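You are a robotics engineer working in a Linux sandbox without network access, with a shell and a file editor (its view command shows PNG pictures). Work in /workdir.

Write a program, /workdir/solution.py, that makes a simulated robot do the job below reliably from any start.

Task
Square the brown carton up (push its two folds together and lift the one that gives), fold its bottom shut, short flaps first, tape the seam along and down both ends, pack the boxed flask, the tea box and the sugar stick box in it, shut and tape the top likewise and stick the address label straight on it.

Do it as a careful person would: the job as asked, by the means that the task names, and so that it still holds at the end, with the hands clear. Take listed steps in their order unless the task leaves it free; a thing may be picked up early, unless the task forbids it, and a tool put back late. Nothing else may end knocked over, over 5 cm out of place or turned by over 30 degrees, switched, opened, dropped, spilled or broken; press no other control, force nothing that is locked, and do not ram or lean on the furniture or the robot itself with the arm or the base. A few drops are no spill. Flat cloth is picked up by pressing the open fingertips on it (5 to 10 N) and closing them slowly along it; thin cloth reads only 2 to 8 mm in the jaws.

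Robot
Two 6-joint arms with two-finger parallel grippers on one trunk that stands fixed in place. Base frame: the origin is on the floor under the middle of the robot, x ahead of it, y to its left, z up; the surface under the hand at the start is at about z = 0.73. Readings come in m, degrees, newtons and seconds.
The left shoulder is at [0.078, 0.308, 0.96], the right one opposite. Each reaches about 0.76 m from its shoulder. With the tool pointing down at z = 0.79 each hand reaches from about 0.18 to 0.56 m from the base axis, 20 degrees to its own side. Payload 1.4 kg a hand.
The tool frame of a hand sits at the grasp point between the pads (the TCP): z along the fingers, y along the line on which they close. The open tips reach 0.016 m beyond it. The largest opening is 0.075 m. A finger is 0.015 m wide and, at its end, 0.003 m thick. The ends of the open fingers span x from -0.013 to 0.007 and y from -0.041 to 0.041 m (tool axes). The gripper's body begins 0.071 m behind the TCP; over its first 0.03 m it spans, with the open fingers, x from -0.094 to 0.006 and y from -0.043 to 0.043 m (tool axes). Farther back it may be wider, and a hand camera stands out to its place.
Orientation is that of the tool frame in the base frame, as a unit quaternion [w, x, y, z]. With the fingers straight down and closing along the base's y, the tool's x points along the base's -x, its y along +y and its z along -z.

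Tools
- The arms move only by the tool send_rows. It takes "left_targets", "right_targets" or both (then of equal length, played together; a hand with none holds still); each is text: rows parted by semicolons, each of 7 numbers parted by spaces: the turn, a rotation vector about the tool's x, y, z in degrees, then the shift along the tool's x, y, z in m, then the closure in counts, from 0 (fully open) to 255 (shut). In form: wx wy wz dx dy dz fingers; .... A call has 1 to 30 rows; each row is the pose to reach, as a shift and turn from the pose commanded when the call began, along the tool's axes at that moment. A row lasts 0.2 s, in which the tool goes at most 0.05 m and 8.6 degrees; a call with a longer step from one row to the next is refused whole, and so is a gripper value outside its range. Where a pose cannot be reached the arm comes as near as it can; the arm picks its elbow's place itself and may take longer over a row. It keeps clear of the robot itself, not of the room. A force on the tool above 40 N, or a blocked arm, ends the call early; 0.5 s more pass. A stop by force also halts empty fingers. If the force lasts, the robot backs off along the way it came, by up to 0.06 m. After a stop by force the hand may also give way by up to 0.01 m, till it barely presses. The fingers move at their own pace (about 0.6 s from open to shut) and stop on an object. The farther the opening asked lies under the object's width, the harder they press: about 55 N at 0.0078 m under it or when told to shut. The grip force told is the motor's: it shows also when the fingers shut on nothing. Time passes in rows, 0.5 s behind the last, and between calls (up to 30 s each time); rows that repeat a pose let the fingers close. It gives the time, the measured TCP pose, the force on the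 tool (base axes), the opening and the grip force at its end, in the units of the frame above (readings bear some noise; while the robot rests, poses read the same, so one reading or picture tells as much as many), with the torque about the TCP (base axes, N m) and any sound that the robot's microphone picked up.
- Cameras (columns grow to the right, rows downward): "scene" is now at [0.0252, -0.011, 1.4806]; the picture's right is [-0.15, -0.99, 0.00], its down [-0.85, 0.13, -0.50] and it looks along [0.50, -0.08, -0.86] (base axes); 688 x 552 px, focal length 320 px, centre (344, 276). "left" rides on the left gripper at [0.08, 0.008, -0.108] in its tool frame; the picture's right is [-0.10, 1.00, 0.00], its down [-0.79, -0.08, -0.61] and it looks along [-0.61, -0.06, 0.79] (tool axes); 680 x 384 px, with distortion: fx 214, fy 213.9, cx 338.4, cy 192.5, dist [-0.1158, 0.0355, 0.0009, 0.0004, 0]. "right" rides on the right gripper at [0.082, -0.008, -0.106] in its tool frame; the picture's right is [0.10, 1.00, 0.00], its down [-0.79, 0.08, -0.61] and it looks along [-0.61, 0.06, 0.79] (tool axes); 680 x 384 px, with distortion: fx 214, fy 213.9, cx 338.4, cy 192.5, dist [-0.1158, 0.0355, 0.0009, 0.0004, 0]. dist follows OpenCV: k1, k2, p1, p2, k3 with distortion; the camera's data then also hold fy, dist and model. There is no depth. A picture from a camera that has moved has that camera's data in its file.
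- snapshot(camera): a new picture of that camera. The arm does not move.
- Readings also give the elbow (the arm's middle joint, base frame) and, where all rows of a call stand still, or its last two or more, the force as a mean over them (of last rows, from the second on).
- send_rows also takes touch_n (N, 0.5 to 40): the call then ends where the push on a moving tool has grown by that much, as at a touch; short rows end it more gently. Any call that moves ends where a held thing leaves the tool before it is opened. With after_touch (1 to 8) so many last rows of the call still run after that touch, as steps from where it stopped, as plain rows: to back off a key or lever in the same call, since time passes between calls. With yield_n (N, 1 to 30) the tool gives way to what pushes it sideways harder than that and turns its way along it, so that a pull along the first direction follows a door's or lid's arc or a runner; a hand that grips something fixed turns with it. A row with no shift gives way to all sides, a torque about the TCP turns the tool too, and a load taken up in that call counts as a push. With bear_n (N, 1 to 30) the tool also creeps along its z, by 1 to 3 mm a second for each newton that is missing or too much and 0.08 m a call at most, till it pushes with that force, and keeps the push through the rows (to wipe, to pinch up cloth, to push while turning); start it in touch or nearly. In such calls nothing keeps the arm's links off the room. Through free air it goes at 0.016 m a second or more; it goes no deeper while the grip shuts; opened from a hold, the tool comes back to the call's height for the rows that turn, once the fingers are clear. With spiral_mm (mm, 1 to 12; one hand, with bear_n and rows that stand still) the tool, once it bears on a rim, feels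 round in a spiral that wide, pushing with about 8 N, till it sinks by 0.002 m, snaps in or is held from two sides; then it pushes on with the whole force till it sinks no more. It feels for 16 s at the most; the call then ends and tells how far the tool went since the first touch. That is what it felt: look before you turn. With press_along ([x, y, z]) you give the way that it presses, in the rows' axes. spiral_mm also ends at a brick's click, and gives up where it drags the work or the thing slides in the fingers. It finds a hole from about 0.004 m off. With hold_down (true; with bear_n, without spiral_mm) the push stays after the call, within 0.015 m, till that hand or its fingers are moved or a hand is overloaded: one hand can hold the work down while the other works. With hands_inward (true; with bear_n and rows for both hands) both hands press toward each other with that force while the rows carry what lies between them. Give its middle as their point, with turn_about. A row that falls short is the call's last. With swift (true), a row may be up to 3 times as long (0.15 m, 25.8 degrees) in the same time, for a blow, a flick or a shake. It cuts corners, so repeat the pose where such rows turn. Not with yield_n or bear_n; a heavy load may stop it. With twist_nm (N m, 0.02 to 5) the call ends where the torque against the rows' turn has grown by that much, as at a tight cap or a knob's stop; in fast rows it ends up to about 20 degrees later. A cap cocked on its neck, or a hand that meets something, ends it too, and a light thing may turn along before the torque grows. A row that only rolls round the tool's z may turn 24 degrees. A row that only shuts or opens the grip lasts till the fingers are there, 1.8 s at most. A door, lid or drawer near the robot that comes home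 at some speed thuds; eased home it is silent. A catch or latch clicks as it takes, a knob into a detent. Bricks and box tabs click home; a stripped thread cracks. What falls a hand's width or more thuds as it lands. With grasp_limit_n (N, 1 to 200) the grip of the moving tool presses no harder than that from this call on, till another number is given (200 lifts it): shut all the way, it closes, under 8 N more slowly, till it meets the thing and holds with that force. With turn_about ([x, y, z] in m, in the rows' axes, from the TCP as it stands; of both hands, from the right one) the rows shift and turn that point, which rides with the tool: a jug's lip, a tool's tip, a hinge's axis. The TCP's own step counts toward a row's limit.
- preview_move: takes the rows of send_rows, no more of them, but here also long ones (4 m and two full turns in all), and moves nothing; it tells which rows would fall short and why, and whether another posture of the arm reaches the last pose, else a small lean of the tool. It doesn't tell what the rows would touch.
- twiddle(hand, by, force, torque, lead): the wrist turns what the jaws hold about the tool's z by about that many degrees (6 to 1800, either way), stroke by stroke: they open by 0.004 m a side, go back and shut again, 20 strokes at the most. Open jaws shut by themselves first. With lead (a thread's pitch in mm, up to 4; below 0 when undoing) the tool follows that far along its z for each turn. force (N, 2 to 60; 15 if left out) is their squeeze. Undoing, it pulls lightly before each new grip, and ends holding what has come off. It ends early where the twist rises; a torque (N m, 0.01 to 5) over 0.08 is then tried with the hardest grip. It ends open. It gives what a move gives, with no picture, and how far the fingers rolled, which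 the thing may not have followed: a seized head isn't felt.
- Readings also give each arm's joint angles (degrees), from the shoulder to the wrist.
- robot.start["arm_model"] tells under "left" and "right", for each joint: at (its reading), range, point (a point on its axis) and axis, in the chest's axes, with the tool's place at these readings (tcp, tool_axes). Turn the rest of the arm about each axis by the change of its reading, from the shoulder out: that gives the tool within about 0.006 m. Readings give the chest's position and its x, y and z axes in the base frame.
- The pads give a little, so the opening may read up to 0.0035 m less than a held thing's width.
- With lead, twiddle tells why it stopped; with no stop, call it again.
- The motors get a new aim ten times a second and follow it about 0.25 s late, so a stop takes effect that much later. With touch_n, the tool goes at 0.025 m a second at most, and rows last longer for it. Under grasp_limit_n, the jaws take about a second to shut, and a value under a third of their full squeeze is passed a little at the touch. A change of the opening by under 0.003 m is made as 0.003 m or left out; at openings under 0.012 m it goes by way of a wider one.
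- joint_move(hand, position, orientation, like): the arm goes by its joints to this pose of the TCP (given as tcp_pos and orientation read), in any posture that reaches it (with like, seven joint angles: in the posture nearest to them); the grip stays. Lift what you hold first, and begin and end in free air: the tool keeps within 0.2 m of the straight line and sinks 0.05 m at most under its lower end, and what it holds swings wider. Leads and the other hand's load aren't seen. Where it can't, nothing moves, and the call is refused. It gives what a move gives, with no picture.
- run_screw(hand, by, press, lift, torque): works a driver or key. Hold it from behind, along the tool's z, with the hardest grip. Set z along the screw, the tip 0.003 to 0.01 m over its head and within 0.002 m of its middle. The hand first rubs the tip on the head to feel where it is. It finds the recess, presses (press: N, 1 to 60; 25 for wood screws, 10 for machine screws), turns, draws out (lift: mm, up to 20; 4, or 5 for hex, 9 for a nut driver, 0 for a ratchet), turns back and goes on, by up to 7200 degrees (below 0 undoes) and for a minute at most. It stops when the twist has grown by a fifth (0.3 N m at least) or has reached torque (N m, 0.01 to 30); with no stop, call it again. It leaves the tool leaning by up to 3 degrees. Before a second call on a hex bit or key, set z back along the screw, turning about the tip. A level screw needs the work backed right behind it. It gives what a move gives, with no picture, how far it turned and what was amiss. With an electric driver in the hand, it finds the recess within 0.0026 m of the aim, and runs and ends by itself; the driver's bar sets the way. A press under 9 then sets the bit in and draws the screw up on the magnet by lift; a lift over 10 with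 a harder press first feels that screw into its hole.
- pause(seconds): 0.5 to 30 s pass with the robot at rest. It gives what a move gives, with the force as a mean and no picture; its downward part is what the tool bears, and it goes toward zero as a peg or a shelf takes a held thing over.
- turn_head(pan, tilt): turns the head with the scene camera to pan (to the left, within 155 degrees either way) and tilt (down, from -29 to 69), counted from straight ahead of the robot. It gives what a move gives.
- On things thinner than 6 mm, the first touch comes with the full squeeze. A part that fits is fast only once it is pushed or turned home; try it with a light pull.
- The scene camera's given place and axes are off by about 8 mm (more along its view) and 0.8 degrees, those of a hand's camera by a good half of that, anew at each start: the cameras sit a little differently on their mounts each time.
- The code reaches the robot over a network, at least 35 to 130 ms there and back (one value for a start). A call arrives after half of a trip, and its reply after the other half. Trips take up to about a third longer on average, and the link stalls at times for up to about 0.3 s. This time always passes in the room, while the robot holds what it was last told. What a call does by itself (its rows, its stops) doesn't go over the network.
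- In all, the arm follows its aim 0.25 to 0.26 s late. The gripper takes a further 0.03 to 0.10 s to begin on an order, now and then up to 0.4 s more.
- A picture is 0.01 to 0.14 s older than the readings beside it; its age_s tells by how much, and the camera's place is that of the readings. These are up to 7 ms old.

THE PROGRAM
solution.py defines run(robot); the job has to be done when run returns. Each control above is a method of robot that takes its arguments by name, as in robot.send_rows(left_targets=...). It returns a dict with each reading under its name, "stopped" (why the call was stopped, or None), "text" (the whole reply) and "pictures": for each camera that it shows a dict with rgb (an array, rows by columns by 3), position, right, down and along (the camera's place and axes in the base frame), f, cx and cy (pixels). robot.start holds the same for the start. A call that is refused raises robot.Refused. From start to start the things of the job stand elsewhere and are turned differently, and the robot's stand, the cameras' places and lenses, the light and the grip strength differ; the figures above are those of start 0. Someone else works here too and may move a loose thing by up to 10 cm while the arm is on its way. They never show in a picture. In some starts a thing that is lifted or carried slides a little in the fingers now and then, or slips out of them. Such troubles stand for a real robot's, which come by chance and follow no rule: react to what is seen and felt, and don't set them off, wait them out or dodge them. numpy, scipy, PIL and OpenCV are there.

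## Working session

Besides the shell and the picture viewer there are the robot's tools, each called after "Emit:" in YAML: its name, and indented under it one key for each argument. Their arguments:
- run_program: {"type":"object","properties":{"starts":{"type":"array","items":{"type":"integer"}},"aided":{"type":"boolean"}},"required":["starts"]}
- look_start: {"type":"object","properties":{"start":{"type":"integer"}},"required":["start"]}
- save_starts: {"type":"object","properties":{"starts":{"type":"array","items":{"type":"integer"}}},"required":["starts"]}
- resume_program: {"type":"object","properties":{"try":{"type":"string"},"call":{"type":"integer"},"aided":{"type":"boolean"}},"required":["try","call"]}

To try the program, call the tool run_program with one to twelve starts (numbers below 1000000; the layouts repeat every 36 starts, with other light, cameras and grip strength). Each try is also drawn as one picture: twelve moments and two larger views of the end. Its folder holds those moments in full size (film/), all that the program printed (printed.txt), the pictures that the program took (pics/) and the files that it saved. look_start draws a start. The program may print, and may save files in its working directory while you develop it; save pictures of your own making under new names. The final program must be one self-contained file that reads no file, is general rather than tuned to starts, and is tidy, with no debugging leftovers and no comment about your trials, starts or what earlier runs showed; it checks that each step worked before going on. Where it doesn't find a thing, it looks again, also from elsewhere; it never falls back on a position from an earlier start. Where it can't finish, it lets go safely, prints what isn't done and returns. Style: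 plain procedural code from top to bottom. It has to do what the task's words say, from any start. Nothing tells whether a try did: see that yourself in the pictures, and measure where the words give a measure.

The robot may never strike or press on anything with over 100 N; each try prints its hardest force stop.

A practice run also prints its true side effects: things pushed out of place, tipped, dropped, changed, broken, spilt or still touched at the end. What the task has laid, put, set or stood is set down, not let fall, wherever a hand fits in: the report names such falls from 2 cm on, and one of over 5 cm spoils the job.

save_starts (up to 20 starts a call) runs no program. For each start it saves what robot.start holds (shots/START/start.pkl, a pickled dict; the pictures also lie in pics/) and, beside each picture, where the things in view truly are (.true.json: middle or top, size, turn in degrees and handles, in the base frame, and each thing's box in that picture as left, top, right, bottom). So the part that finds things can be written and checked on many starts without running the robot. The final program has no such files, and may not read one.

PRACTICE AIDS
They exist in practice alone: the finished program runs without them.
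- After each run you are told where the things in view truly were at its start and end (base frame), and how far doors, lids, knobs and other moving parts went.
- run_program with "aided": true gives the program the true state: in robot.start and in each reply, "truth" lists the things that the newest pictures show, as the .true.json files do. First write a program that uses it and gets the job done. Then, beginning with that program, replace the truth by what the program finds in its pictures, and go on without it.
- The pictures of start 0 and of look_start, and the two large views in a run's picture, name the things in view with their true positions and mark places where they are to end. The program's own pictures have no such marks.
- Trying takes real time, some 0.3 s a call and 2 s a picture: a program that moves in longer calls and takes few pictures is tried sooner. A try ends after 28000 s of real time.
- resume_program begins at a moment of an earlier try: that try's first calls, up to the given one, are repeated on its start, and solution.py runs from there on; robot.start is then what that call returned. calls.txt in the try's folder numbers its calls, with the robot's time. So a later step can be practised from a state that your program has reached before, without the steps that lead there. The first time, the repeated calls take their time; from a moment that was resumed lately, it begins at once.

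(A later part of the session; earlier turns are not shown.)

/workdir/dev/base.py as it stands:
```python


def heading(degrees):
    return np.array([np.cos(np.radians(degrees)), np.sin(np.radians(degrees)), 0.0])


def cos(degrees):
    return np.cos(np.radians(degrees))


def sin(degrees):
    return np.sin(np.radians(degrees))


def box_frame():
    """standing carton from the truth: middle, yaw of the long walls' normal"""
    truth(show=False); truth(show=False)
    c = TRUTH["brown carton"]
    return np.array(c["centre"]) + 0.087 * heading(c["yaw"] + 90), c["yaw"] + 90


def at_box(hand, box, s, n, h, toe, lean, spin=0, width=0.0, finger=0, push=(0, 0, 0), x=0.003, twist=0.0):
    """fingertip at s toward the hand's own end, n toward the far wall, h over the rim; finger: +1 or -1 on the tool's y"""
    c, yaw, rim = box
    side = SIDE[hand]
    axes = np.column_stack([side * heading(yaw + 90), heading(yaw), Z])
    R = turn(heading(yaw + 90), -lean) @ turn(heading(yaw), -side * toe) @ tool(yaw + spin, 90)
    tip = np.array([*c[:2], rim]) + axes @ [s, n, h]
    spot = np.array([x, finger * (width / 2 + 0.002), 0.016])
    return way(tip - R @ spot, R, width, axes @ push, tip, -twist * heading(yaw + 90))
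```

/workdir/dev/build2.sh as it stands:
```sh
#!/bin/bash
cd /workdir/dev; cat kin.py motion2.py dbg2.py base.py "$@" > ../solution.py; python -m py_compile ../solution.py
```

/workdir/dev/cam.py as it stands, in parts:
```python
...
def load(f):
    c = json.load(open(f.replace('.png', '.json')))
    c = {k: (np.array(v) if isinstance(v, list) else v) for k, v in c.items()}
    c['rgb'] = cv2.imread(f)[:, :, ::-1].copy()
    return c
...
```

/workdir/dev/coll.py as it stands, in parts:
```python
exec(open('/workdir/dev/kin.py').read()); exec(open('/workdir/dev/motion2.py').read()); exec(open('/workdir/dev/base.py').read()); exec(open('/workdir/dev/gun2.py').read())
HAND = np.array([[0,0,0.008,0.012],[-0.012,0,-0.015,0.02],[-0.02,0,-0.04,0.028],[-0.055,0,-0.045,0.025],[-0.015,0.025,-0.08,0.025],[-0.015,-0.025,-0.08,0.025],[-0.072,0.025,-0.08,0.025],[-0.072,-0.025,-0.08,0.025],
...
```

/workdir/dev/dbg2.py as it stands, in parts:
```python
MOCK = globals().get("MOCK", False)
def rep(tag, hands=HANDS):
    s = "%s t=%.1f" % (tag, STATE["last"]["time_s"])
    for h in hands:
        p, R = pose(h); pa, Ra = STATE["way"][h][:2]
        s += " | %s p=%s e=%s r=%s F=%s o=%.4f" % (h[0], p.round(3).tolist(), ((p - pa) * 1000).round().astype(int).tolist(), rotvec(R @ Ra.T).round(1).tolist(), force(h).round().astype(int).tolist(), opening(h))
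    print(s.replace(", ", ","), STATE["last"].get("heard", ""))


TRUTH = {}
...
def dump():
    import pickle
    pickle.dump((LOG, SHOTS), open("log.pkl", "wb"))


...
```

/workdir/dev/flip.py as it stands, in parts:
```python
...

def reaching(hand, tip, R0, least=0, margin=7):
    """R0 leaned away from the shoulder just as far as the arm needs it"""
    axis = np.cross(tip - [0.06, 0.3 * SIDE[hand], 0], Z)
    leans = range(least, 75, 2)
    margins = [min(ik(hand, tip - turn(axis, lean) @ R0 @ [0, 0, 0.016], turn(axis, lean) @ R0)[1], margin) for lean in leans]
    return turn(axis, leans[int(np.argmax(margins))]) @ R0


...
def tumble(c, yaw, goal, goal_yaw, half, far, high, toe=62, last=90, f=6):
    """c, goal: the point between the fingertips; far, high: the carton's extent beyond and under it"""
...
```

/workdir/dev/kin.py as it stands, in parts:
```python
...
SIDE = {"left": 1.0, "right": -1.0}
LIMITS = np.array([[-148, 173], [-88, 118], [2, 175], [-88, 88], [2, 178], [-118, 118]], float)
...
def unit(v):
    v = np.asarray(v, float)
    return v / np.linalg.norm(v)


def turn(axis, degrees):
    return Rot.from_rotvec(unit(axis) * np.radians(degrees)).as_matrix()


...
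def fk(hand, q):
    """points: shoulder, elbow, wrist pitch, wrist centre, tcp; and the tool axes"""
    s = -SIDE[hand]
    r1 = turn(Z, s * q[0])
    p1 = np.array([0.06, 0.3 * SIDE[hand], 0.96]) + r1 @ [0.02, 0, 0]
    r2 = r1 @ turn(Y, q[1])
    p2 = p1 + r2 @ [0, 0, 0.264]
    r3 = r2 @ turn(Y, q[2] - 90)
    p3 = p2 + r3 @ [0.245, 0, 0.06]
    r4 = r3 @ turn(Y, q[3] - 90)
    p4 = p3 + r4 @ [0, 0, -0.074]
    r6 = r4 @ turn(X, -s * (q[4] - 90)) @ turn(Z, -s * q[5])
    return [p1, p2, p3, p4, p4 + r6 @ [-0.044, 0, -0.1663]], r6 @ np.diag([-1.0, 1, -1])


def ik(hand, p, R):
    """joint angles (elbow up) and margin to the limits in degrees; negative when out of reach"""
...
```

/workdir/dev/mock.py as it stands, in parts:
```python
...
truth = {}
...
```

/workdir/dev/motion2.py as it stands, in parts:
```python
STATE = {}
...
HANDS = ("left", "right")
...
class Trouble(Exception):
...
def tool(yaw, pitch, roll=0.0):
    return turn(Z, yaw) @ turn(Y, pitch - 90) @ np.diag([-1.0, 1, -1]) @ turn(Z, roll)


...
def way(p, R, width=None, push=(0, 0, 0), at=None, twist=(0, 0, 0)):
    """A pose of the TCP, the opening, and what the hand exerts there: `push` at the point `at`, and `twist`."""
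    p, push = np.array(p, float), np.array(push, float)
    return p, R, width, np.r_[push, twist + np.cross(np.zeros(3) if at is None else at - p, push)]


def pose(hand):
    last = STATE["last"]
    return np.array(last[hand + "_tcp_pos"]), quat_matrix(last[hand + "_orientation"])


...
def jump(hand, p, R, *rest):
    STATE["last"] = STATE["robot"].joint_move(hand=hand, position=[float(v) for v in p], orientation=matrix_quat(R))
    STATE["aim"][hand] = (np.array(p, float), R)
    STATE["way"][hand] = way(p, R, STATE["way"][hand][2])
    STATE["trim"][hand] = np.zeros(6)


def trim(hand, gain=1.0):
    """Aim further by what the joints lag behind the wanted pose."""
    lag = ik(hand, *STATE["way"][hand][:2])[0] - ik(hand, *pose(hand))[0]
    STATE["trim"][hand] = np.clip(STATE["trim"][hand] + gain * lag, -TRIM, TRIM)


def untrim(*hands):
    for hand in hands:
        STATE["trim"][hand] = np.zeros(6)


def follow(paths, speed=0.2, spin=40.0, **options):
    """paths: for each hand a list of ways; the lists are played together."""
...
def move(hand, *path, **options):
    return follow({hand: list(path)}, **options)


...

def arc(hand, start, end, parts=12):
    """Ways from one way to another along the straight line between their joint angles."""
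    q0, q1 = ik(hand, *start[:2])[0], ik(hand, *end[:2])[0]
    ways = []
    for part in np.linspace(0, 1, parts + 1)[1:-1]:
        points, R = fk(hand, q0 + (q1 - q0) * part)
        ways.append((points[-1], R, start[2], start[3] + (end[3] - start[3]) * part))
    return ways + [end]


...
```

Emit:
resume_program:
  try: "069_start22"
  call: 227
  aided: true

```text
start 22: the program ran to its end; ended at 346 s after 24 calls; force stops 0; side effects: none; picture: runs/071_start22/film.png
truly, at the start (base frame, m): brown carton middle [0.445, -0.163, 0.732], turned -85.0 degrees; boxed flask middle [0.38, 0.192, 0.757], turned -95.0 degrees; brown carton inside top [0.401, -0.167, 0.818], turned -85.0 degrees; tea box middle [0.498, 0.166, 0.751], turned -114.0 degrees; sugar stick box middle [0.627, 0.003, 0.747], turned 144.0 degrees; address label middle [0.614, 0.207, 0.805], turned -104.0 degrees; brown carton left bottom flap middle [0.353, -0.136, 0.739], turned to 0.0 degrees (shut 90.0, open 0.0); brown carton front bottom flap middle [0.352, -0.171, 0.732], turned to 0.0 degrees (shut 90.0, open 0.0); brown carton left wall middle [0.442, -0.128, 0.739], turned to 2.0 degrees (shut 90.0, open 0.0); brown carton back bottom flap middle [0.366, -0.34, 0.742], turned to 0.0 degrees (shut 90.0, open 0.0); brown carton left top flap middle [0.532, -0.12, 0.739], turned to 0.0 degrees (shut 90.0, open 0.0); brown carton back wall middle [0.459, -0.332, 0.742], turned to 178.0 degrees (shut 90.0, open 0.0); brown carton front top flap middle [0.539, -0.155, 0.732], turned to 0.0 degrees (shut 90.0, open 0.0); brown carton back top flap middle [0.553, -0.324, 0.742], turned to 0.0 degrees (shut 90.0, open 0.0)
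truly, at the end (base frame, m): brown carton middle [0.445, -0.191, 0.866], turned -14.0 degrees; boxed flask middle [0.392, 0.387, 0.757], turned 174.0 degrees; brown carton inside top [0.466, -0.107, 0.911], turned -14.0 degrees; tea box middle [0.494, 0.194, 0.751], turned -121.0 degrees; sugar stick box middle [0.491, 0.302, 0.747], turned 177.0 degrees; address label middle [0.608, 0.232, 0.805], turned -118.0 degrees; brown carton back wall middle [0.492, -0.024, 0.866], turned to 92.0 degrees (shut 90.0, open 0.0); brown carton front top flap middle [0.445, -0.189, 0.773], turned to 2.2 degrees (shut 90.0, open 0.0); brown carton back top flap middle [0.492, -0.024, 0.773], turned to 0.1 degrees (shut 90.0, open 0.0); brown carton front bottom flap middle [0.455, -0.149, 0.917], turned to 90.1 degrees (shut 90.0, open 0.0); brown carton back bottom flap middle [0.482, -0.066, 0.917], turned to 89.6 degrees (shut 90.0, open 0.0); brown carton left bottom flap middle [0.392, -0.09, 0.913], turned to 89.8 degrees (shut 90.0, open 0.0); brown carton left wall middle [0.35, -0.078, 0.866], turned to 88.0 degrees (shut 90.0, open 0.0); brown carton left top flap middle [0.35, -0.078, 0.777], turned to 0.1 degrees (shut 90.0, open 0.0); brown carton right wall middle [0.587, -0.136, 0.866], turned to 88.0 degrees (shut 90.0, open 0.0); label feeder middle [0.631, 0.22, 0.767], turned -118.0 degrees
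truly, parts that move: brown carton left bottom flap turns from 90 (shut) to 0 (open) degrees: 0 at the start, 0 to 89.9 on the way, 89.8 at the end; brown carton front bottom flap turns from 90 (shut) to 0 (open) degrees: 0 at the start, 0 to 90.2 on the way, 90.1 at the end; brown carton left wall turns from 90 (shut) to 0 (open) degrees: 2 at the start, 2 to 88 on the way, 88 at the end; brown carton back bottom flap turns from 90 (shut) to 0 (open) degrees: 0 at the start, 0 to 89.6 on the way, 89.6 at the end; brown carton left top flap turns from 90 (shut) to 0 (open) degrees: 0 at the start, 0 to 0.1 on the way, 0.1 at the end; brown carton back wall turns from 90 (shut) to 0 (open) degrees: 178 at the start, 92 to 178 on the way, 92 at the end; brown carton front top flap turns from 90 (shut) to 0 (open) degrees: 0 at the start, -2.5 to 2.2 on the way, 2.2 at the end; brown carton back top flap turns from 90 (shut) to 0 (open) degrees: 0 at the start, 0 to 1.9 on the way, 0.1 at the end
[ 0.4631 -0.0938  0.866 ] 64.0
squeeze t=320.1 | l p=[0.503,0.006,0.866] e=[-3,1,1] r=[-0.4,0.4,-1.0] F=[2,7,2] o=0.0501 | r p=[0.419,-0.195,0.866] e=[2,-4,1] r=[0.1,-0.3,-0.5] F=[-3,-7,-1] o=0.0498 
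   T: kb=89 fb=90 lb=89 lw=88 ([0.427, -0.174, 0.866], -26.0, 90)
45 t=323.0 | l p=[0.466,-0.005,0.932] e=[-6,-10,-2] r=[-0.1,0.1,-1.7] F=[0,1,-1] o=0.0501 | r p=[0.422,-0.201,0.944] e=[-5,5,10] r=[2.3,-0.6,0.8] F=[-1,-1,0] o=0.0498 
   T: kb=89 fb=90 lb=89 lw=88 ([0.409, -0.196, 0.866], -14.0, 90)
down t=325.9 | l p=[0.466,-0.003,0.85] e=[-6,-9,3] r=[-0.3,0.2,-1.2] F=[4,3,-1] o=0.0501 | r p=[0.454,-0.204,0.942] e=[26,2,96] r=[13.2,-8.9,-6.3] F=[-10,-2,23] o=0.0482 
   T: kb=89 kt=1 fb=90 ft=-2 lb=89 lw=88 ([0.43, -0.199, 0.866], -12.0, 90)
   T: kb=89 kt=1 fb=90 lb=89 lw=88 ([0.433, -0.17, 0.866], -11.0, 90)
{'name': 'brown carton', 'centre': [0.433, -0.17, 0.866], 'size': [0.24, 0.101, 0.004], 'yaw': -11.0, 'tilt': 90, 'foot_top_z': [0.816, 0.917]}
squeeze t=337.3 | l p=[0.453,0.011,0.856] e=[0,1,2] r=[-0.2,-0.1,0.2] F=[-2,8,3] o=0.0501 | r p=[0.408,-0.201,0.854] e=[-1,0,0] r=[0.4,0.0,0.3] F=[-1,-7,0] o=0.0498 
   T: kb=89 fb=90 lb=89 lw=88 ([0.432, -0.186, 0.866], -11.0, 90)
45 t=340.2 | l p=[0.474,0.006,0.89] e=[2,0,2] r=[0.5,-0.2,0.8] F=[-1,6,1] o=0.0501 | r p=[0.426,-0.205,0.892] e=[-2,0,4] r=[0.4,0.0,-0.7] F=[-3,-4,0] o=0.0498 
   T: kb=89 fb=90 lb=89 lw=88 ([0.445, -0.189, 0.866], -13.0, 90)
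down t=343.1 | l p=[0.481,0.002,0.822] e=[8,-4,29] r=[-2.8,-1.5,0.3] F=[-6,8,7] o=0.0498 | r p=[0.43,-0.208,0.804] e=[2,-2,11] r=[0.6,-0.1,-0.9] F=[-5,-6,2] o=0.0498 
   T: kb=89 fb=90 lb=89 lw=88 ([0.446, -0.192, 0.866], -14.0, 90)
   T: kb=89 fb=90 lb=89 lw=88 ([0.445, -0.191, 0.866], -14.0, 90)
{'name': 'brown carton', 'centre': [0.445, -0.191, 0.866], 'size': [0.24, 0.101, 0.004], 'yaw': -14.0, 'tilt': 90, 'foot_top_z': [0.816, 0.917]}
```

```bash
cd /workdir/dev; cat > ex34.py <<'E'


def main(robot):
    c, yaw = box_frame(); print(c, yaw)
    if MOCK: c, yaw = np.array([0.466, -0.107, 0.866]), 76
    def at(hand, toe, spin, width, gap, rise=0.0, f=0.0):
        side = SIDE[hand]
        a = yaw - 90
        t = side * heading(a + 90)
        R = turn(Z, a) @ turn(Y, 50 - 90) @ turn(X, -side * toe) @ np.diag([-1.0, 1, -1]) @ turn(Z, spin * side)
        tip = np.array([*c[:2], 0.865 + rise]) + (0.0905 + gap) * t
        return way(tip - R @ [-0.003, 0, 0.016], R, width, -f * t + 0.5 * Z * (rise > 0), tip)
    for hand in HANDS:
        jump(hand, *at(hand, 75, 0, 0, 0.04, 0.03))
    for toe, spin, width, f in ((84, 0, 0.05, 6), (84, 0, 0.0, 6), (75, -90, 0.05, 6), (65, 90, 0.05, 6), (65, -90, 0.05, 12)):
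        follow({h: [at(h, toe, spin, width, 0.03), at(h, toe, spin, width, 0.012)] for h in HANDS}, speed=0.12, grasp_limit_n=200)
        follow({h: [at(h, toe, spin, width, 0, 0, f)] for h in HANDS}, speed=0.06)
        follow({h: [at(h, toe, spin, width, 0, 0.025, f)] for h in HANDS}, speed=0.06); rep("lift %d %d %.2f %d" % (toe, spin, width, f)); truth()
        follow({h: [at(h, toe, spin, width, 0, -0.003, f), at(h, toe, spin, width, 0.03)] for h in HANDS}, speed=0.06)
E
./build2.sh ex34.py; python mock.py ../runs/071_start22; tail -2 ../runs/071_start22/calls.txt
```

```text
dry run ok
250 345.5 s send_rows
251 345.6 s snapshot
```

Emit:
resume_program:
  try: "071_start22"
  call: 251
  aided: true

```text
start 22: the program ran to its end; ended at 390 s after 29 calls; force stops 0; side effects: none; picture: runs/072_start22/film.png
truly, at the start (base frame, m): brown carton middle [0.445, -0.163, 0.732], turned -85.0 degrees; boxed flask middle [0.38, 0.192, 0.757], turned -95.0 degrees; brown carton inside top [0.401, -0.167, 0.818], turned -85.0 degrees; tea box middle [0.498, 0.166, 0.751], turned -114.0 degrees; sugar stick box middle [0.627, 0.003, 0.747], turned 144.0 degrees; address label middle [0.614, 0.207, 0.805], turned -104.0 degrees; brown carton left bottom flap middle [0.353, -0.136, 0.739], turned to 0.0 degrees (shut 90.0, open 0.0); brown carton front bottom flap middle [0.352, -0.171, 0.732], turned to 0.0 degrees (shut 90.0, open 0.0); brown carton left wall middle [0.442, -0.128, 0.739], turned to 2.0 degrees (shut 90.0, open 0.0); brown carton back bottom flap middle [0.366, -0.34, 0.742], turned to 0.0 degrees (shut 90.0, open 0.0); brown carton left top flap middle [0.532, -0.12, 0.739], turned to 0.0 degrees (shut 90.0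, open 0.0); brown carton back wall middle [0.459, -0.332, 0.742], turned to 178.0 degrees (shut 90.0, open 0.0); brown carton front top flap middle [0.539, -0.155, 0.732], turned to 0.0 degrees (shut 90.0, open 0.0); brown carton back top flap middle [0.553, -0.324, 0.742], turned to 0.0 degrees (shut 90.0, open 0.0)
truly, at the end (base frame, m): brown carton middle [0.451, -0.196, 0.866], turned -14.0 degrees; boxed flask middle [0.392, 0.387, 0.757], turned 174.0 degrees; brown carton inside top [0.472, -0.112, 0.911], turned -14.0 degrees; tea box middle [0.494, 0.194, 0.751], turned -121.0 degrees; sugar stick box middle [0.491, 0.302, 0.747], turned 177.0 degrees; address label middle [0.608, 0.232, 0.805], turned -118.0 degrees; brown carton back wall middle [0.499, -0.029, 0.866], turned to 92.0 degrees (shut 90.0, open 0.0); brown carton front bottom flap middle [0.462, -0.154, 0.917], turned to 90.1 degrees (shut 90.0, open 0.0); brown carton back top flap middle [0.499, -0.029, 0.773], turned to 0.0 degrees (shut 90.0, open 0.0); brown carton front top flap middle [0.451, -0.196, 0.773], turned to 0.7 degrees (shut 90.0, open 0.0); brown carton back bottom flap middle [0.489, -0.071, 0.917], turned to 89.6 degrees (shut 90.0, open 0.0); brown carton left bottom flap middle [0.399, -0.095, 0.913], turned to 89.8 degrees (shut 90.0, open 0.0); brown carton left wall middle [0.357, -0.083, 0.866], turned to 88.0 degrees (shut 90.0, open 0.0); brown carton left top flap middle [0.357, -0.083, 0.777], turned to 0.1 degrees (shut 90.0, open 0.0); label feeder middle [0.631, 0.22, 0.767], turned -118.0 degrees; red tape gun middle [0.408, -0.512, 0.759], turned 54.0 degrees
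truly, parts that move: brown carton left bottom flap turns from 90 (shut) to 0 (open) degrees: 0 at the start, 0 to 89.9 on the way, 89.8 at the end; brown carton front bottom flap turns from 90 (shut) to 0 (open) degrees: 0 at the start, 0 to 90.2 on the way, 90.1 at the end; brown carton left wall turns from 90 (shut) to 0 (open) degrees: 2 at the start, 2 to 88 on the way, 88 at the end; brown carton back bottom flap turns from 90 (shut) to 0 (open) degrees: 0 at the start, 0 to 89.6 on the way, 89.6 at the end; brown carton left top flap turns from 90 (shut) to 0 (open) degrees: 0 at the start, 0 to 0.1 on the way, 0.1 at the end; brown carton back wall turns from 90 (shut) to 0 (open) degrees: 178 at the start, 92 to 178 on the way, 92 at the end; brown carton front top flap turns from 90 (shut) to 0 (open) degrees: 0 at the start, -2.5 to 2.5 on the way, 0.7 at the end; brown carton back top flap turns from 90 (shut) to 0 (open) degrees: 0 at the start, 0 to 1.9 on the way, 0 at the end
[ 0.466  -0.1066  0.866 ] 76.0
lift 84 0 0.05 6 t=352.1 | l p=[0.486,0.001,0.884] e=[-2,4,-5] r=[0.0,0.9,-0.3] F=[3,7,-2] o=0.0498 | r p=[0.434,-0.213,0.889] e=[-3,-4,0] r=[0.8,0.4,0.7] F=[0,-8,-3] o=0.0498 
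   T: kb=89 fb=90 lb=89 lw=88 ([0.445, -0.193, 0.887], -13.0, 91)
lift 84 0 0.00 6 t=358.5 | l p=[0.489,-0.002,0.883] e=[0,0,-6] r=[0.4,0.6,0.3] F=[0,3,-2] o=0.0000 | r p=[0.436,-0.21,0.888] e=[-1,-1,-2] r=[0.6,0.5,0.3] F=[-1,-4,-2] o=0.0000 
   T: kb=89 fb=90 ft=1 lb=89 lw=88 ([0.449, -0.194, 0.885], -14.0, 89)
lift 75 -90 0.05 6 t=366.6 | l p=[0.488,-0.001,0.889] e=[1,2,-6] r=[0.4,1.0,0.4] F=[0,6,-1] o=0.0498 | r p=[0.433,-0.212,0.893] e=[-3,-5,-2] r=[0.4,0.6,-0.2] F=[-2,-6,-2] o=0.0498 
   T: kb=89 fb=90 lb=89 lw=88 ([0.45, -0.195, 0.886], -14.0, 89)
lift 65 90 0.05 6 t=377.2 | l p=[0.488,-0.004,0.892] e=[-2,-1,-1] r=[-0.6,0.2,-0.3] F=[0,6,0] o=0.0498 | r p=[0.438,-0.211,0.894] e=[0,-2,1] r=[0.1,-0.0,-0.1] F=[-2,-5,2] o=0.0498 
   T: kb=89 fb=90 lb=89 lw=88 ([0.449, -0.196, 0.866], -14.0, 90)
lift 65 -90 0.05 12 t=387.9 | l p=[0.487,-0.002,0.897] e=[2,2,0] r=[-0.5,0.5,0.2] F=[6,12,-2] o=0.0498 | r p=[0.435,-0.209,0.899] e=[0,-4,2] r=[0.6,0.4,-0.3] F=[-3,-12,-1] o=0.0498 
   T: kb=89 fb=90 lb=89 lw=88 ([0.45, -0.194, 0.866], -15.0, 90)
```

```bash
cd /workdir/dev
cat > t.py <<'E'
exec(open('coll.py').read())
def best(hand, c, a, half, far, high, last):
    side = SIDE[hand]; out=[]
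    for toe in (78,82):
      for spin in (0,):
        for first in range(-30,60,6):
            m=99; low=9
            for k,rise,gap in [(0,0,0.03),(0,0.02,0),(20,0.02,0),(40,0.02,0),(55,0.02,0),(last,0.02,0),(90,0,0),(90,0,0.02)]:
                R = turn(Z, a) @ turn(Y, first + min(k, last) - 90) @ turn(X, -side * toe) @ np.diag([-1.0, 1, -1]) @ turn(Z, spin)
                tip = np.array([*c, 0.73 + far * sin(k) + high * cos(k) + rise]) + (half + 0.002 + gap) * side * heading(a + 90)
                p = tip - R @ [-0.003,0,0.016]
                m=min(m, ik(hand,p,R)[1])
            out.append((round(m),toe,first))
    return sorted(out)[::-1][:4]
for a in (-25,-15,-10,-5):
    for c in ((0.44,-0.1),(0.48,-0.1),(0.46,-0.13)):
        for far,high in ((0.1235,0.122),(0.075,0.1235)):
            print(a,c,far,[best(h,c,a,0.0885,far,high,90) for h in HANDS])
E
python t.py
```

```text
-25 (0.44, -0.1) 0.1235 [[(-55, 78, -12), (-60, 78, -6), (-69, 78, 0), (-76, 78, 6)], [(8, 78, 36), (7, 78, 42), (6, 82, 36), (6, 78, 48)]]
-25 (0.44, -0.1) 0.075 [[(-55, 78, -12), (-63, 78, -6), (-71, 78, 0), (-79, 78, 6)], [(8, 78, 36), (7, 78, 42), (6, 82, 36), (6, 78, 48)]]
-25 (0.48, -0.1) 0.1235 [[(-110, 78, 0), (-113, 82, -12), (-117, 78, 6), (-118, 82, -6)], [(10, 78, 30), (9, 78, 36), (7, 82, 36), (7, 82, 30)]]
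-25 (0.48, -0.1) 0.075 [[(-113, 78, 0), (-116, 82, -12), (-119, 82, -18), (-121, 82, -24)], [(10, 78, 30), (9, 78, 36), (7, 82, 36), (7, 82, 30)]]
-25 (0.46, -0.13) 0.1235 [[(-42, 78, -30), (-47, 78, -24), (-58, 78, -18), (-69, 78, -12)], [(9, 78, 24), (8, 78, 36), (8, 78, 30), (7, 78, 42)]]
-25 (0.46, -0.13) 0.075 [[(-42, 78, -30), (-48, 78, -24), (-59, 78, -18), (-70, 78, -12)], [(9, 78, 24), (8, 78, 36), (8, 78, 30), (7, 78, 42)]]
-15 (0.44, -0.1) 0.1235 [[(9, 78, 6), (9, 78, 0), (4, 82, 6), (4, 82, 0)], [(9, 78, 30), (9, 78, 24), (9, 78, 18), (8, 78, 48)]]
-15 (0.44, -0.1) 0.075 [[(9, 78, 6), (9, 78, 0), (5, 78, -6), (4, 82, 6)], [(9, 78, 30), (9, 78, 24), (9, 78, 18), (8, 78, 48)]]
-15 (0.48, -0.1) 0.1235 [[(2, 78, -12), (-5, 82, -12), (-7, 78, -18), (-9, 82, -18)], [(10, 78, 12), (9, 78, 24), (9, 78, 18), (8, 78, 42)]]
-15 (0.48, -0.1) 0.075 [[(2, 78, -12), (-7, 78, -18), (-8, 82, -12), (-9, 82, -18)], [(10, 78, 12), (9, 78, 24), (9, 78, 18), (8, 78, 42)]]
-15 (0.46, -0.13) 0.1235 [[(10, 78, 0), (10, 78, -6), (7, 82, -6), (7, 82, -12)], [(6, 78, 36), (6, 78, 30), (5, 78, 24), (5, 78, 18)]]
-15 (0.46, -0.13) 0.075 [[(10, 78, 0), (10, 78, -6), (7, 82, -6), (7, 82, -12)], [(6, 78, 36), (6, 78, 30), (5, 78, 42), (5, 78, 24)]]
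-10 (0.44, -0.1) 0.1235 [[(10, 78, 12), (10, 78, 6), (9, 78, 24), (9, 78, 18)], [(5, 78, 30), (5, 78, 24), (4, 78, 36), (4, 78, 18)]]
-10 (0.44, -0.1) 0.075 [[(10, 78, 12), (10, 78, 6), (9, 78, 24), (9, 78, 18)], [(6, 78, 36), (5, 78, 30), (5, 78, 24), (4, 78, 42)]]
-10 (0.48, -0.1) 0.1235 [[(10, 78, 12), (10, 78, 6), (10, 78, 0), (9, 78, -6)], [(6, 78, 24), (6, 78, 18), (5, 78, 12), (5, 78, 6)]]
-10 (0.48, -0.1) 0.075 [[(10, 78, 6), (10, 78, 0), (9, 78, -6), (7, 82, 0)], [(6, 78, 30), (6, 78, 24), (6, 78, 18), (5, 78, 12)]]
-10 (0.46, -0.13) 0.1235 [[(12, 78, 0), (11, 78, 12), (11, 78, 6), (10, 78, 18)], [(2, 78, 18), (1, 78, 12), (0, 78, 6), (-2, 78, 24)]]
-10 (0.46, -0.13) 0.075 [[(12, 78, 0), (11, 78, 12), (11, 78, 6), (10, 78, 18)], [(2, 78, 24), (2, 78, 18), (1, 78, 12), (0, 78, 6)]]
-5 (0.44, -0.1) 0.1235 [[(12, 78, 12), (11, 78, 18), (10, 82, 6), (10, 78, 24)], [(1, 78, 18), (1, 78, 12), (-1, 78, 6), (-3, 78, 24)]]
-5 (0.44, -0.1) 0.075 [[(12, 78, 12), (11, 78, 18), (10, 82, 6), (10, 78, 24)], [(2, 78, 18), (1, 78, 24), (1, 78, 12), (-1, 78, 6)]]
-5 (0.48, -0.1) 0.1235 [[(12, 78, 6), (11, 78, 12), (11, 78, 0), (10, 78, 18)], [(1, 78, 6), (0, 78, 0), (-1, 78, 12), (-6, 78, 18)]]
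-5 (0.48, -0.1) 0.075 [[(12, 78, 6), (11, 78, 12), (11, 78, 0), (10, 78, 18)], [(1, 78, 12), (1, 78, 6), (0, 78, 0), (-3, 78, 18)]]
-5 (0.46, -0.13) 0.1235 [[(14, 78, 6), (13, 78, 12), (12, 82, 6), (12, 78, 18)], [(-12, 78, 12), (-14, 78, 18), (-18, 78, 24), (-22, 78, 30)]]
-5 (0.46, -0.13) 0.075 [[(14, 78, 6), (13, 78, 12), (12, 82, 6), (12, 82, 0)], [(-10, 78, 18), (-12, 78, 12), (-15, 78, 24), (-19, 78, 30)]]
```

```bash
cd /workdir/dev; python - <<'E'
s=open('flip.py').read()
s=s[:s.index('def reaching')]+'''def tumble(c, yaw, goal, goal_yaw, toe=42, f=5):
    """Takes the near end of the bottom-up carton between the outer fingers and lifts it till the carton stands on its far end."""
    start = c[:2] - 0.1 * heading(yaw)[:2]
    def at(hand, k, gap, rise=0.0, f=0.0, back=0.0):
        side = SIDE[hand]
        part = min(k / 70, 1)
        a = yaw + (goal_yaw - yaw) * part
        t = side * heading(a + 90)
        R = turn(Z, a) @ turn(Y, np.interp(k, [0, 90], [22 if side > 0 else 36, 84 if side > 0 else 88]) - 90) @ turn(X, -side * toe) @ np.diag([-1.0, 1, -1])
        tip = np.array([*(start + (goal[:2] - start) * part), 0.73 + 0.2235 * sin(k) + 0.128 * cos(k) + rise]) + (0.0885 + gap) * t - back * heading(a)
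        return way(tip - R @ [-0.003, side * 0.0375, 0.016], R, 0.075, -f * t + 0.4 * Z * (k > 0), tip)
    for hand in HANDS:
        jump(hand, *at(hand, 0, 0.07, 0.07, 0, 0.01))
    follow({h: [at(h, 0, 0.06, 0, 0, 0.01), at(h, 0, 0.015)] for h in HANDS}, speed=0.12, grasp_limit_n=200)
    for hand in HANDS:
        trim(hand)
    follow({h: [at(h, 0, 0, 0, f)] for h in HANDS}, speed=0.06); rep("squeeze"); truth()
    follow({h: [at(h, k, 0, 0.005, f) for k in (10, 25, 45)] for h in HANDS}, speed=0.08, spin=30); rep("45"); truth()
    follow({h: [at(h, 60, 0, 0.012, f), at(h, 90, 0, 0.04, f)] for h in HANDS}, speed=0.08, spin=30); rep("up"); truth()
    follow({h: [at(h, 90, 0, -0.008, f)] for h in HANDS}, speed=0.06, spin=30); rep("down"); truth()
    untrim(*HANDS)
    follow({h: [at(h, 90, 0), at(h, 90, 0.02), at(h, 90, 0.05, 0.03)] for h in HANDS}, speed=0.1); truth()


def stand(start, yaw, goal, goal_yaw, high, first=22, last=70):
    """Pinches the upper near flap of the lying carton and stands it up; start: middle of the walls."""
    far = 0.189 if high < 0.2 else 0.104
    foot0 = np.array([*start[:2], 0.73]) + (far - 0.052) * heading(yaw)
    foot1 = np.array([*goal[:2], 0.73]) - (high + 0.002) / 2 * heading(goal_yaw)
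    def at(k, pitch, flap, part, rise=0.0, back=0.0, width=0.0):
        a = yaw + (goal_yaw - yaw) * part
        hinge = far * (sin(k) * Z - cos(k) * X) + high * (cos(k) * Z + sin(k) * X)
        p = foot0 + (foot1 - foot0) * part + rise * Z + turn(Z, a) @ (hinge + (0.07 + back) * (sin(flap) * Z - cos(flap) * X))
        return way(p, tool(a, pitch, -90), width, 0.5 * Z * (k > 0))
    jump("right", *at(0, first, 0, 0, 0.02, 0.06))
    move("right", at(0, first, 0, 0, 0, 0.05, 0.06), at(0, first, 0, 0, 0, 0, 0.06), speed=0.1)
    move("right", at(0, first, 0, 0), grasp_limit_n=15); rep("pinch", ["right"])
    move("right", at(22, 22, 22, 0, 0.004), at(40, 40, 40, 0.4, 0.012), at(55, 55, 55, 0.8, 0.012), at(last - 2, last - 2, last - 2, 1, 0.008), speed=0.12, spin=30); truth()
    move("right", *[at(k, last, last, 1, -0.002) for k in (last, 78)], speed=0.06, spin=25); truth()
    move("right", at(78, last, 72, 1, 0, 0, 0.02), at(78, last, 72, 1, 0, 0, 0.02), at(84, last - 2, 84, 1, 0, 0, 0.03), at(90, last - 4, 92, 1, 0, 0, 0.04), at(90, last - 4, 86, 1, 0, 0, 0.075),
         at(90, 56, 88, 1, 0, 0.05, 0.075), speed=0.06); truth()
'''
open('flip.py','w').write(s)
open('ex33.py','w').write('''

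def main(robot):
    c, yaw = box_frame(); print(c, yaw)
    if MOCK: c, yaw = np.array([0.4631, -0.0938, 0.866]), 64
    goal = np.array([0.46, -0.11, 0])
    tumble(c, yaw - 90, goal, 0)
    print(TRUTH["brown carton"])
    jump("left", [0.3, 0.25, 1.0], tool(-20, 60))
    stand(goal + 0.007 * X, 0, np.array([0.43, -0.12, 0]), 5, 0.243, 10, 66)
    print(TRUTH["brown carton"])
''')
E
./build2.sh hold.py gun2.py flip.py ex33.py; python mock.py ../runs/066_start22
```

```text
REACH way right 0 [ 0.2782 -0.1497  0.8773] (array([ 38.8345, -34.9166, 177.3031, -25.4939, 105.0472,  33.4276]), np.float64(-2.303074384230854))
REACH right (np.float64(-2.303074384230854), 2) 5 [ 0.2782 -0.1497  0.8773] [ 38.8345 -34.9166 177.3031 -25.4939 105.0472  33.4276]
REACH way right 1 [ 0.4557 -0.1813  1.0304] (array([ 0.9718, 39.5864, 49.0407, 88.4992, 48.0413,  1.3062]), np.float64(-0.49915108073533077))
REACH right (np.float64(-0.45152573783533967), 6) 7 [ 0.4518 -0.1611  1.0416] [ 2.4043 39.4805 48.9699 88.4515 43.2438  2.2389]
REACH way right 2 [ 0.4557 -0.2313  1.0204] (array([-5.5904, 42.1913, 46.9423, 93.9009, 48.0506, -7.5217]), np.float64(-5.9008993792567))
REACH right (np.float64(-6.01156885006489), 6) 7 [ 0.4554 -0.2308  1.0217] [-5.5904 42.0844 46.8862 94.0116 47.8441 -7.4619]
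```

```bash
cd /workdir/dev; sed -i 's/\[22 if side > 0 else 36, 84 if side > 0 else 88\]/[22 if side > 0 else 44, 84 if side > 0 else 76]/; s/at(h, 0, 0.06, 0, 0, 0.01)/at(h, 0, 0.04, 0, 0, 0.01)/' flip.py; ./build2.sh hold.py gun2.py flip.py ex33.py; python mock.py ../runs/066_start22
```

```text
dry run ok
```

Emit:
resume_program:
  try: "069_start22"
  call: 227
  aided: true

```text
start 22: the program ran to its end; ended at 346 s after 25 calls; force stops 1, the hardest at 54 N; side effects: wp carton left is still touched; picture: runs/073_start22/film.png
truly, at the start (base frame, m): brown carton middle [0.445, -0.163, 0.732], turned -85.0 degrees; boxed flask middle [0.38, 0.192, 0.757], turned -95.0 degrees; brown carton inside top [0.401, -0.167, 0.818], turned -85.0 degrees; tea box middle [0.498, 0.166, 0.751], turned -114.0 degrees; sugar stick box middle [0.627, 0.003, 0.747], turned 144.0 degrees; address label middle [0.614, 0.207, 0.805], turned -104.0 degrees; brown carton left bottom flap middle [0.353, -0.136, 0.739], turned to 0.0 degrees (shut 90.0, open 0.0); brown carton front bottom flap middle [0.352, -0.171, 0.732], turned to 0.0 degrees (shut 90.0, open 0.0); brown carton left wall middle [0.442, -0.128, 0.739], turned to 2.0 degrees (shut 90.0, open 0.0); brown carton back bottom flap middle [0.366, -0.34, 0.742], turned to 0.0 degrees (shut 90.0, open 0.0); brown carton left top flap middle [0.532, -0.12, 0.739], turned to 0.0 degrees (shut 90.0, open 0.0); brown carton back wall middle [0.459, -0.332, 0.742], turned to 178.0 degrees (shut 90.0, open 0.0); brown carton front top flap middle [0.539, -0.155, 0.732], turned to 0.0 degrees (shut 90.0, open 0.0); brown carton back top flap middle [0.553, -0.324, 0.742], turned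 to 0.0 degrees (shut 90.0, open 0.0)
truly, at the end (base frame, m): brown carton middle [0.507, -0.069, 0.858], turned -177.0 degrees; boxed flask middle [0.392, 0.387, 0.757], turned 174.0 degrees; brown carton inside top [0.542, 0.022, 0.853], turned -177.0 degrees; tea box middle [0.491, 0.168, 0.751], turned -121.0 degrees; sugar stick box middle [0.491, 0.302, 0.747], turned 177.0 degrees; address label middle [0.608, 0.232, 0.805], turned -118.0 degrees; brown carton left wall middle [0.511, 0.018, 0.979], turned to 89.7 degrees (shut 90.0, open 0.0); brown carton left bottom flap middle [0.553, 0.022, 0.931], turned to 89.8 degrees (shut 90.0, open 0.0); brown carton front bottom flap middle [0.552, -0.021, 0.853], turned to 90.1 degrees (shut 90.0, open 0.0); brown carton left top flap middle [0.422, 0.009, 0.989], turned to 0.1 degrees (shut 90.0, open 0.0); brown carton front top flap middle [0.414, -0.079, 0.868], turned to 0.1 degrees (shut 90.0, open 0.0); brown carton back top flap middle [0.396, 0.094, 0.869], turned to 0.2 degrees (shut 90.0, open 0.0); brown carton back bottom flap middle [0.543, 0.066, 0.852], turned to 89.6 degrees (shut 90.0, open 0.0); brown carton right bottom flap middle [0.535, 0.022, 0.775], turned to 89.8 degrees (shut 90.0, open 0.0); brown carton back wall middle [0.489, 0.104, 0.858], turned to 90.4 degrees (shut 90.0, open 0.0); brown carton right wall middle [0.484, 0.017, 0.737], turned to 89.7 degrees (shut 90.0, open 0.0)
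truly, parts that move: brown carton left bottom flap turns from 90 (shut) to 0 (open) degrees: 0 at the start, 0 to 89.9 on the way, 89.8 at the end; brown carton front bottom flap turns from 90 (shut) to 0 (open) degrees: 0 at the start, 0 to 90.2 on the way, 90.1 at the end; brown carton left wall turns from 90 (shut) to 0 (open) degrees: 2 at the start, 2 to 89.7 on the way, 89.7 at the end; brown carton back bottom flap turns from 90 (shut) to 0 (open) degrees: 0 at the start, 0 to 89.6 on the way, 89.6 at the end; brown carton left top flap turns from 90 (shut) to 0 (open) degrees: 0 at the start, 0 to 0.1 on the way, 0.1 at the end; brown carton back wall turns from 90 (shut) to 0 (open) degrees: 178 at the start, 90.4 to 178 on the way, 90.4 at the end; brown carton front top flap turns from 90 (shut) to 0 (open) degrees: 0 at the start, 0 to 0.2 on the way, 0.1 at the end; brown carton back top flap turns from 90 (shut) to 0 (open) degrees: 0 at the start, 0 to 0.2 on the way, 0.2 at the end
[ 0.4631 -0.0938  0.866 ] 64.0
squeeze t=315.5 | l p=[0.372,0.029,0.87] e=[-1,-1,1] r=[-0.4,0.0,-0.9] F=[2,5,0] o=0.0750 | r p=[0.319,-0.098,0.889] e=[3,4,7] r=[1.3,-1.4,0.4] F=[-3,-4,3] o=0.0750 
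   T: kb=89 fb=90 lb=89 lw=88 ([0.428, -0.173, 0.866], -26.0, 90)
45 t=318.8 | l p=[0.417,-0.016,1.016] e=[1,-2,4] r=[-1.0,-0.8,-0.4] F=[-4,6,-3] o=0.0750 | r p=[0.395,-0.154,1.015] e=[-1,2,1] r=[0.6,0.2,0.3] F=[-2,-2,0] o=0.0750 
   T: kb=89 fb=90 lb=89 lw=88 rb=89 ([0.413, -0.174, 0.887], 162.0, 89)
up t=320.9 | l p=[0.455,-0.042,1.027] e=[2,-3,-3] r=[0.3,-0.8,-0.2] F=[-7,7,-4] o=0.0750 | r p=[0.446,-0.18,1.029] e=[-2,1,1] r=[0.1,-0.0,-0.1] F=[-4,-3,-3] o=0.0750 
   T: kb=89 fb=90 lb=89 lw=88 ([0.471, -0.206, 0.898], -50.0, 94)
down t=322.4 | l p=[0.459,-0.044,0.993] e=[6,-6,11] r=[-1.2,-2.1,0.1] F=[7,2,4] o=0.0750 | r p=[0.447,-0.183,0.984] e=[-1,-2,3] r=[0.1,-0.1,-0.5] F=[3,-5,1] o=0.0750 
   T: kb=89 fb=90 lb=89 lw=88 rt=1 ([0.468, -0.199, 0.853], 87.0, 88)
   T: kb=89 fb=90 lb=89 lw=88 rt=1 ([0.468, -0.199, 0.853], 87.0, 88)
{'name': 'brown carton', 'centre': [0.468, -0.199, 0.853], 'size': [0.24, 0.101, 0.004], 'yaw': 87.0, 'tilt': 88, 'foot_top_z': [0.734, 0.973]}
pinch t=334.8 | r p=[0.451,-0.142,0.986] e=[106,-32,13] r=[83.3,78.2,-25.8] F=[-2,-2,16] o=0.0202 
   T: kb=89 fb=90 lb=89 lw=89 rb=89 ([0.531, -0.124, 0.856], 144.0, 85)
STOP stopped in row 4 (right hand): the arm was blocked (hand on something outside); the commanded pose is now the measured one
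   T: kb=89 fb=90 lb=89 lw=89 rt=1 ([0.504, -0.112, 0.853], 97.0, 90)
REACH right (np.float64(-5.644691231542964), 0) 29 [ 0.5226 -0.1419  0.9627] [ -0.6091  69.2159  30.4027  93.6447   4.9254 -45.324 ]
   T: kb=89 fb=90 lb=89 lw=89 rb=89 ([0.507, -0.069, 0.858], -177.0, 90)
{'name': 'brown carton', 'centre': [0.507, -0.069, 0.858], 'size': [0.24, 0.101, 0.004], 'yaw': -177.0, 'tilt': 90, 'foot_top_z': [0.733, 0.983]}
```

```bash
cd /workdir/dev
python - <<'E'
s=open('kin.py').read()
s=s.replace("return Rot.from_rotvec(unit(axis) * np.radians(degrees)).as_matrix()","return Rot.from_rotvec(np.multiply.outer(np.radians(degrees), unit(axis))).as_matrix()")
s=s.replace('''    s = -SIDE[hand]
    r1 = turn(Z, s * q[0])
    p1 =''','''    s, q = -SIDE[hand], np.transpose(q)
    r1 = turn(Z, s * q[0])
    p1 =''')
open('kin.py','w').write(s)
s=open('motion2.py').read()
s=s[:s.index('def arc(')]+'''HAND_BALLS = np.array([[-0.003, 0, 0.006, 0.011], [-0.01, 0, -0.018, 0.02], [-0.02, 0, -0.042, 0.03], [-0.058, 0, -0.052, 0.028],
                       [-0.015, 0.025, -0.08, 0.026], [-0.015, -0.025, -0.08, 0.026], [-0.072, 0.025, -0.08, 0.026], [-0.072, -0.025, -0.08, 0.026],
                       [-0.044, 0, -0.12, 0.038], [-0.044, 0, -0.165, 0.04], [0.08, 0, -0.108, 0.022], [0.035, 0, -0.11, 0.015]])
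WORLD = {"plate": (np.array([0.03, 0, 0.86]), np.eye(3), np.array([0.11, 0.42, 0.035])), "mast": (np.array([0, 0, 1.2]), np.eye(3), np.array([0.07, 0.07, 0.35]))}
HELD = {"left": np.zeros((0, 4)), "right": np.zeros((0, 4))}


def body(hand, q):
    """Middles and radii of balls that cover the forearm, the hand and what it holds."""
    (_, elbow, wrist, centre, tcp), R = fk(hand, q)
    spread = np.array([0, STATE["way"][hand][2] / 2, 0, 0])
    balls = np.vstack([HAND_BALLS[:3] + spread, HAND_BALLS[:3] - spread, HAND_BALLS[3:], HELD[hand]])
    motor = centre + 0.065 * np.cross(centre - wrist, np.cross(Z, np.cross(Z, np.cross(elbow - wrist, Z)))) * 0
    arm = np.concatenate([np.linspace(elbow, wrist, 6, axis=-2), centre[..., None, :]], axis=-2)
    middles = np.concatenate([arm, tcp[..., None, :] + balls[:, :3] @ np.swapaxes(R, -1, -2)], axis=-2)
    return middles, np.r_[np.full(7, 0.045), balls[:, 3]]


def clearance(hand, q):
    middles, radii = body(hand, q)
    other = "left" if hand == "right" else "right"
    others, sizes = body(other, ik(other, *pose(other))[0])
    gaps = [middles[..., 2] - 0.73, (np.linalg.norm(middles[..., None, :] - others, axis=-1) - sizes).min(-1) - 0.01]
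    for centre, axes, half in WORLD.values():
        d = np.abs((middles - centre) @ axes) - half
        gaps.append(np.linalg.norm(np.maximum(d, 0), axis=-1) + np.minimum(d.max(-1), 0))
    return (np.min(gaps, axis=0) - radii).min(-1)


def route(hand, start, end):
    """Joint angles to pass so that the arm keeps clear of all that is known."""
    ends = np.array([start, end])
    tight = clearance(hand, ends)

    def free(a, b):
        q = np.linspace(a, b, int(np.abs(b - a).max() / 2.5) + 2)
        need = np.minimum((tight + 0.001 * np.abs(q[:, None] - ends).max(-1)).min(-1), 0.03) - 0.003
        return (clearance(hand, q) >= need).all()

    if free(start, end):
        return [end]
    chance = np.random.default_rng(0)
    vias = start + chance.random((600, 1)) * (end - start) + chance.normal(size=(600, 6)) * chance.uniform(5, 40, (600, 1))
    vias = np.clip(vias, LIMITS[:, 0] + 15, LIMITS[:, 1] - 10)
    vias = vias[(clearance(hand, vias) > 0.035) & (vias[:, 2] > 25)]
    vias = vias[np.argsort(np.linalg.norm(vias[:, None] - ends, axis=-1).sum(-1))][:150]
    firsts, lasts = [], []
    for via in vias:
        first, last = free(start, via), free(via, end)
        pairs = [[via]] if first and last else [[via, b] for b in lasts[:4] if first and free(via, b)] + [[a, via] for a in firsts[:4] if last and free(a, via)]
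        if pairs:
            return pairs[0] + [end]
        firsts += [via] * bool(first)
        lasts += [via] * bool(last)
    print("REACH no route", hand, tight, len(vias), len(firsts), len(lasts))
    raise Trouble("the %s arm finds no free way" % hand)


def travel(hand, goal, **options):
    now = STATE["way"][hand]
    q = ik(hand, *now[:2])[0]
    ways = []
    for via in route(hand, q, ik(hand, *goal[:2])[0]):
        points, axes = fk(hand, np.linspace(q, via, int(np.abs(via - q).max() / 4) + 2))
        ways += [(p, R, now[2], now[3]) for p, R in zip(points[-1], axes)]
        q = via
    untrim(hand)
    return move(hand, *ways[1:], goal, **options)
'''
s=s.replace("    motor = centre + 0.065 * np.cross(centre - wrist, np.cross(Z, np.cross(Z, np.cross(elbow - wrist, Z)))) * 0\n","")
open('motion2.py','w').write(s)
E
cat ../runs/073_start22/calls.txt | tail -26
```

```text
227 308.9 s send_rows
228 309.0 s snapshot
229 309.1 s snapshot
230 310.3 s joint_move
231 312.1 s joint_move
232 314.1 s send_rows
233 315.5 s send_rows
234 315.6 s snapshot
235 318.8 s send_rows
236 318.9 s snapshot
237 320.9 s send_rows
238 321.0 s snapshot
239 322.4 s send_rows
240 322.5 s snapshot
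241 324.7 s send_rows
242 324.8 s snapshot
243 326.3 s joint_move
244 327.5 s joint_move
245 329.1 s send_rows
246 334.8 s send_rows
247 338.0 s send_rows
248 338.1 s snapshot
249 339.4 s send_rows
250 339.5 s snapshot
251 346.0 s send_rows
252 346.1 s snapshot
```

```bash
cd /workdir/dev; python - <<'E'
s=open('motion2.py').read()
s=s.replace('''    (_, elbow, wrist, centre, tcp), R = fk(hand, q)
''','''    (shoulder, elbow, wrist, centre, tcp), R = fk(hand, q)
    ahead = np.cross(centre - wrist, turn(Z, -SIDE[hand] * np.transpose(q)[0]) @ Y)
''')
s=s.replace("centre[..., None, :]], axis=-2)","np.linspace(centre, centre + 0.6 * ahead, 2, axis=-2)], axis=-2)").replace("np.full(7, 0.045)","np.full(8, 0.042)")
s=s[:s.index('def travel(')]+'''def travel(hand, goal, **options):
    now = STATE["way"][hand]
    q = [ik(hand, *now[:2])[0]]
    for via in route(hand, q[0], ik(hand, *goal[:2])[0]):
        q += list(np.linspace(q[-1], via, int(np.abs(via - q[-1]).max() * 2) + 2)[1:])
    points, axes = fk(hand, np.array(q))
    steps = np.maximum(np.linalg.norm(np.diff(points[-1], axis=0), axis=1) / 0.036, Rot.from_matrix(np.swapaxes(axes[:-1], 1, 2) @ axes[1:]).magnitude() / 0.125)
    rows = np.flatnonzero(np.diff(np.floor(np.cumsum(steps)))) + 1
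    untrim(hand)
    return move(hand, *[(points[-1][i], axes[i], now[2], now[3]) for i in rows], goal, speed=0.23, spin=42, **options)


def obstacle(name, centre, yaw, length, width, height):
    WORLD[name] = (np.array([centre[0], centre[1], 0.73]), turn(Z, yaw), np.array([length / 2, width / 2, height]))
'''
open('motion2.py','w').write(s)
s=open('dbg2.py').read()
s+='''

def world():
    for name in ("boxed flask", "tea box", "sugar stick box", "label feeder", "red tape gun"):
        if name in TRUTH:
            t = TRUTH[name]
            obstacle(name, t["centre"], t["yaw"], *t["size"])
'''
open('dbg2.py','w').write(s)
s=open('flip.py').read()
s=s.replace('''    jump("right", *at(0, first, 0, 0, 0.02, 0.06))''','''    travel("right", at(0, first, 0, 0, 0.0, 0.06))''')
open('flip.py','w').write(s)
open('ex35.py','w').write('''

def main(robot):
    truth(); truth(); world()
    goal = np.array([0.467, -0.11, 0])
    obstacle("carton", goal - 0.042 * X, 0, 0.19, 0.177, 0.247)
    travel("left", way([0.3, 0.25, 1.0], tool(-20, 60)))
    stand(goal, -3, np.array([0.45, -0.12, 0]), 5, 0.243, 10, 66)
    print(TRUTH["brown carton"])
''')
E
./build2.sh hold.py gun2.py flip.py ex35.py; python - <<'E'
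import pickle
LOG,SHOTS=pickle.load(open('/workdir/runs/073_start22/log.pkl','rb'))
import os
os.makedirs('/tmp/m',exist_ok=True)
pickle.dump((LOG,SHOTS[:7]),open('/tmp/m/log.pkl','wb'))
E
time python mock.py /tmp/m
```

```text
dry run ok
real	0m0.729s
user	0m0.764s
sys	0m0.082s
```

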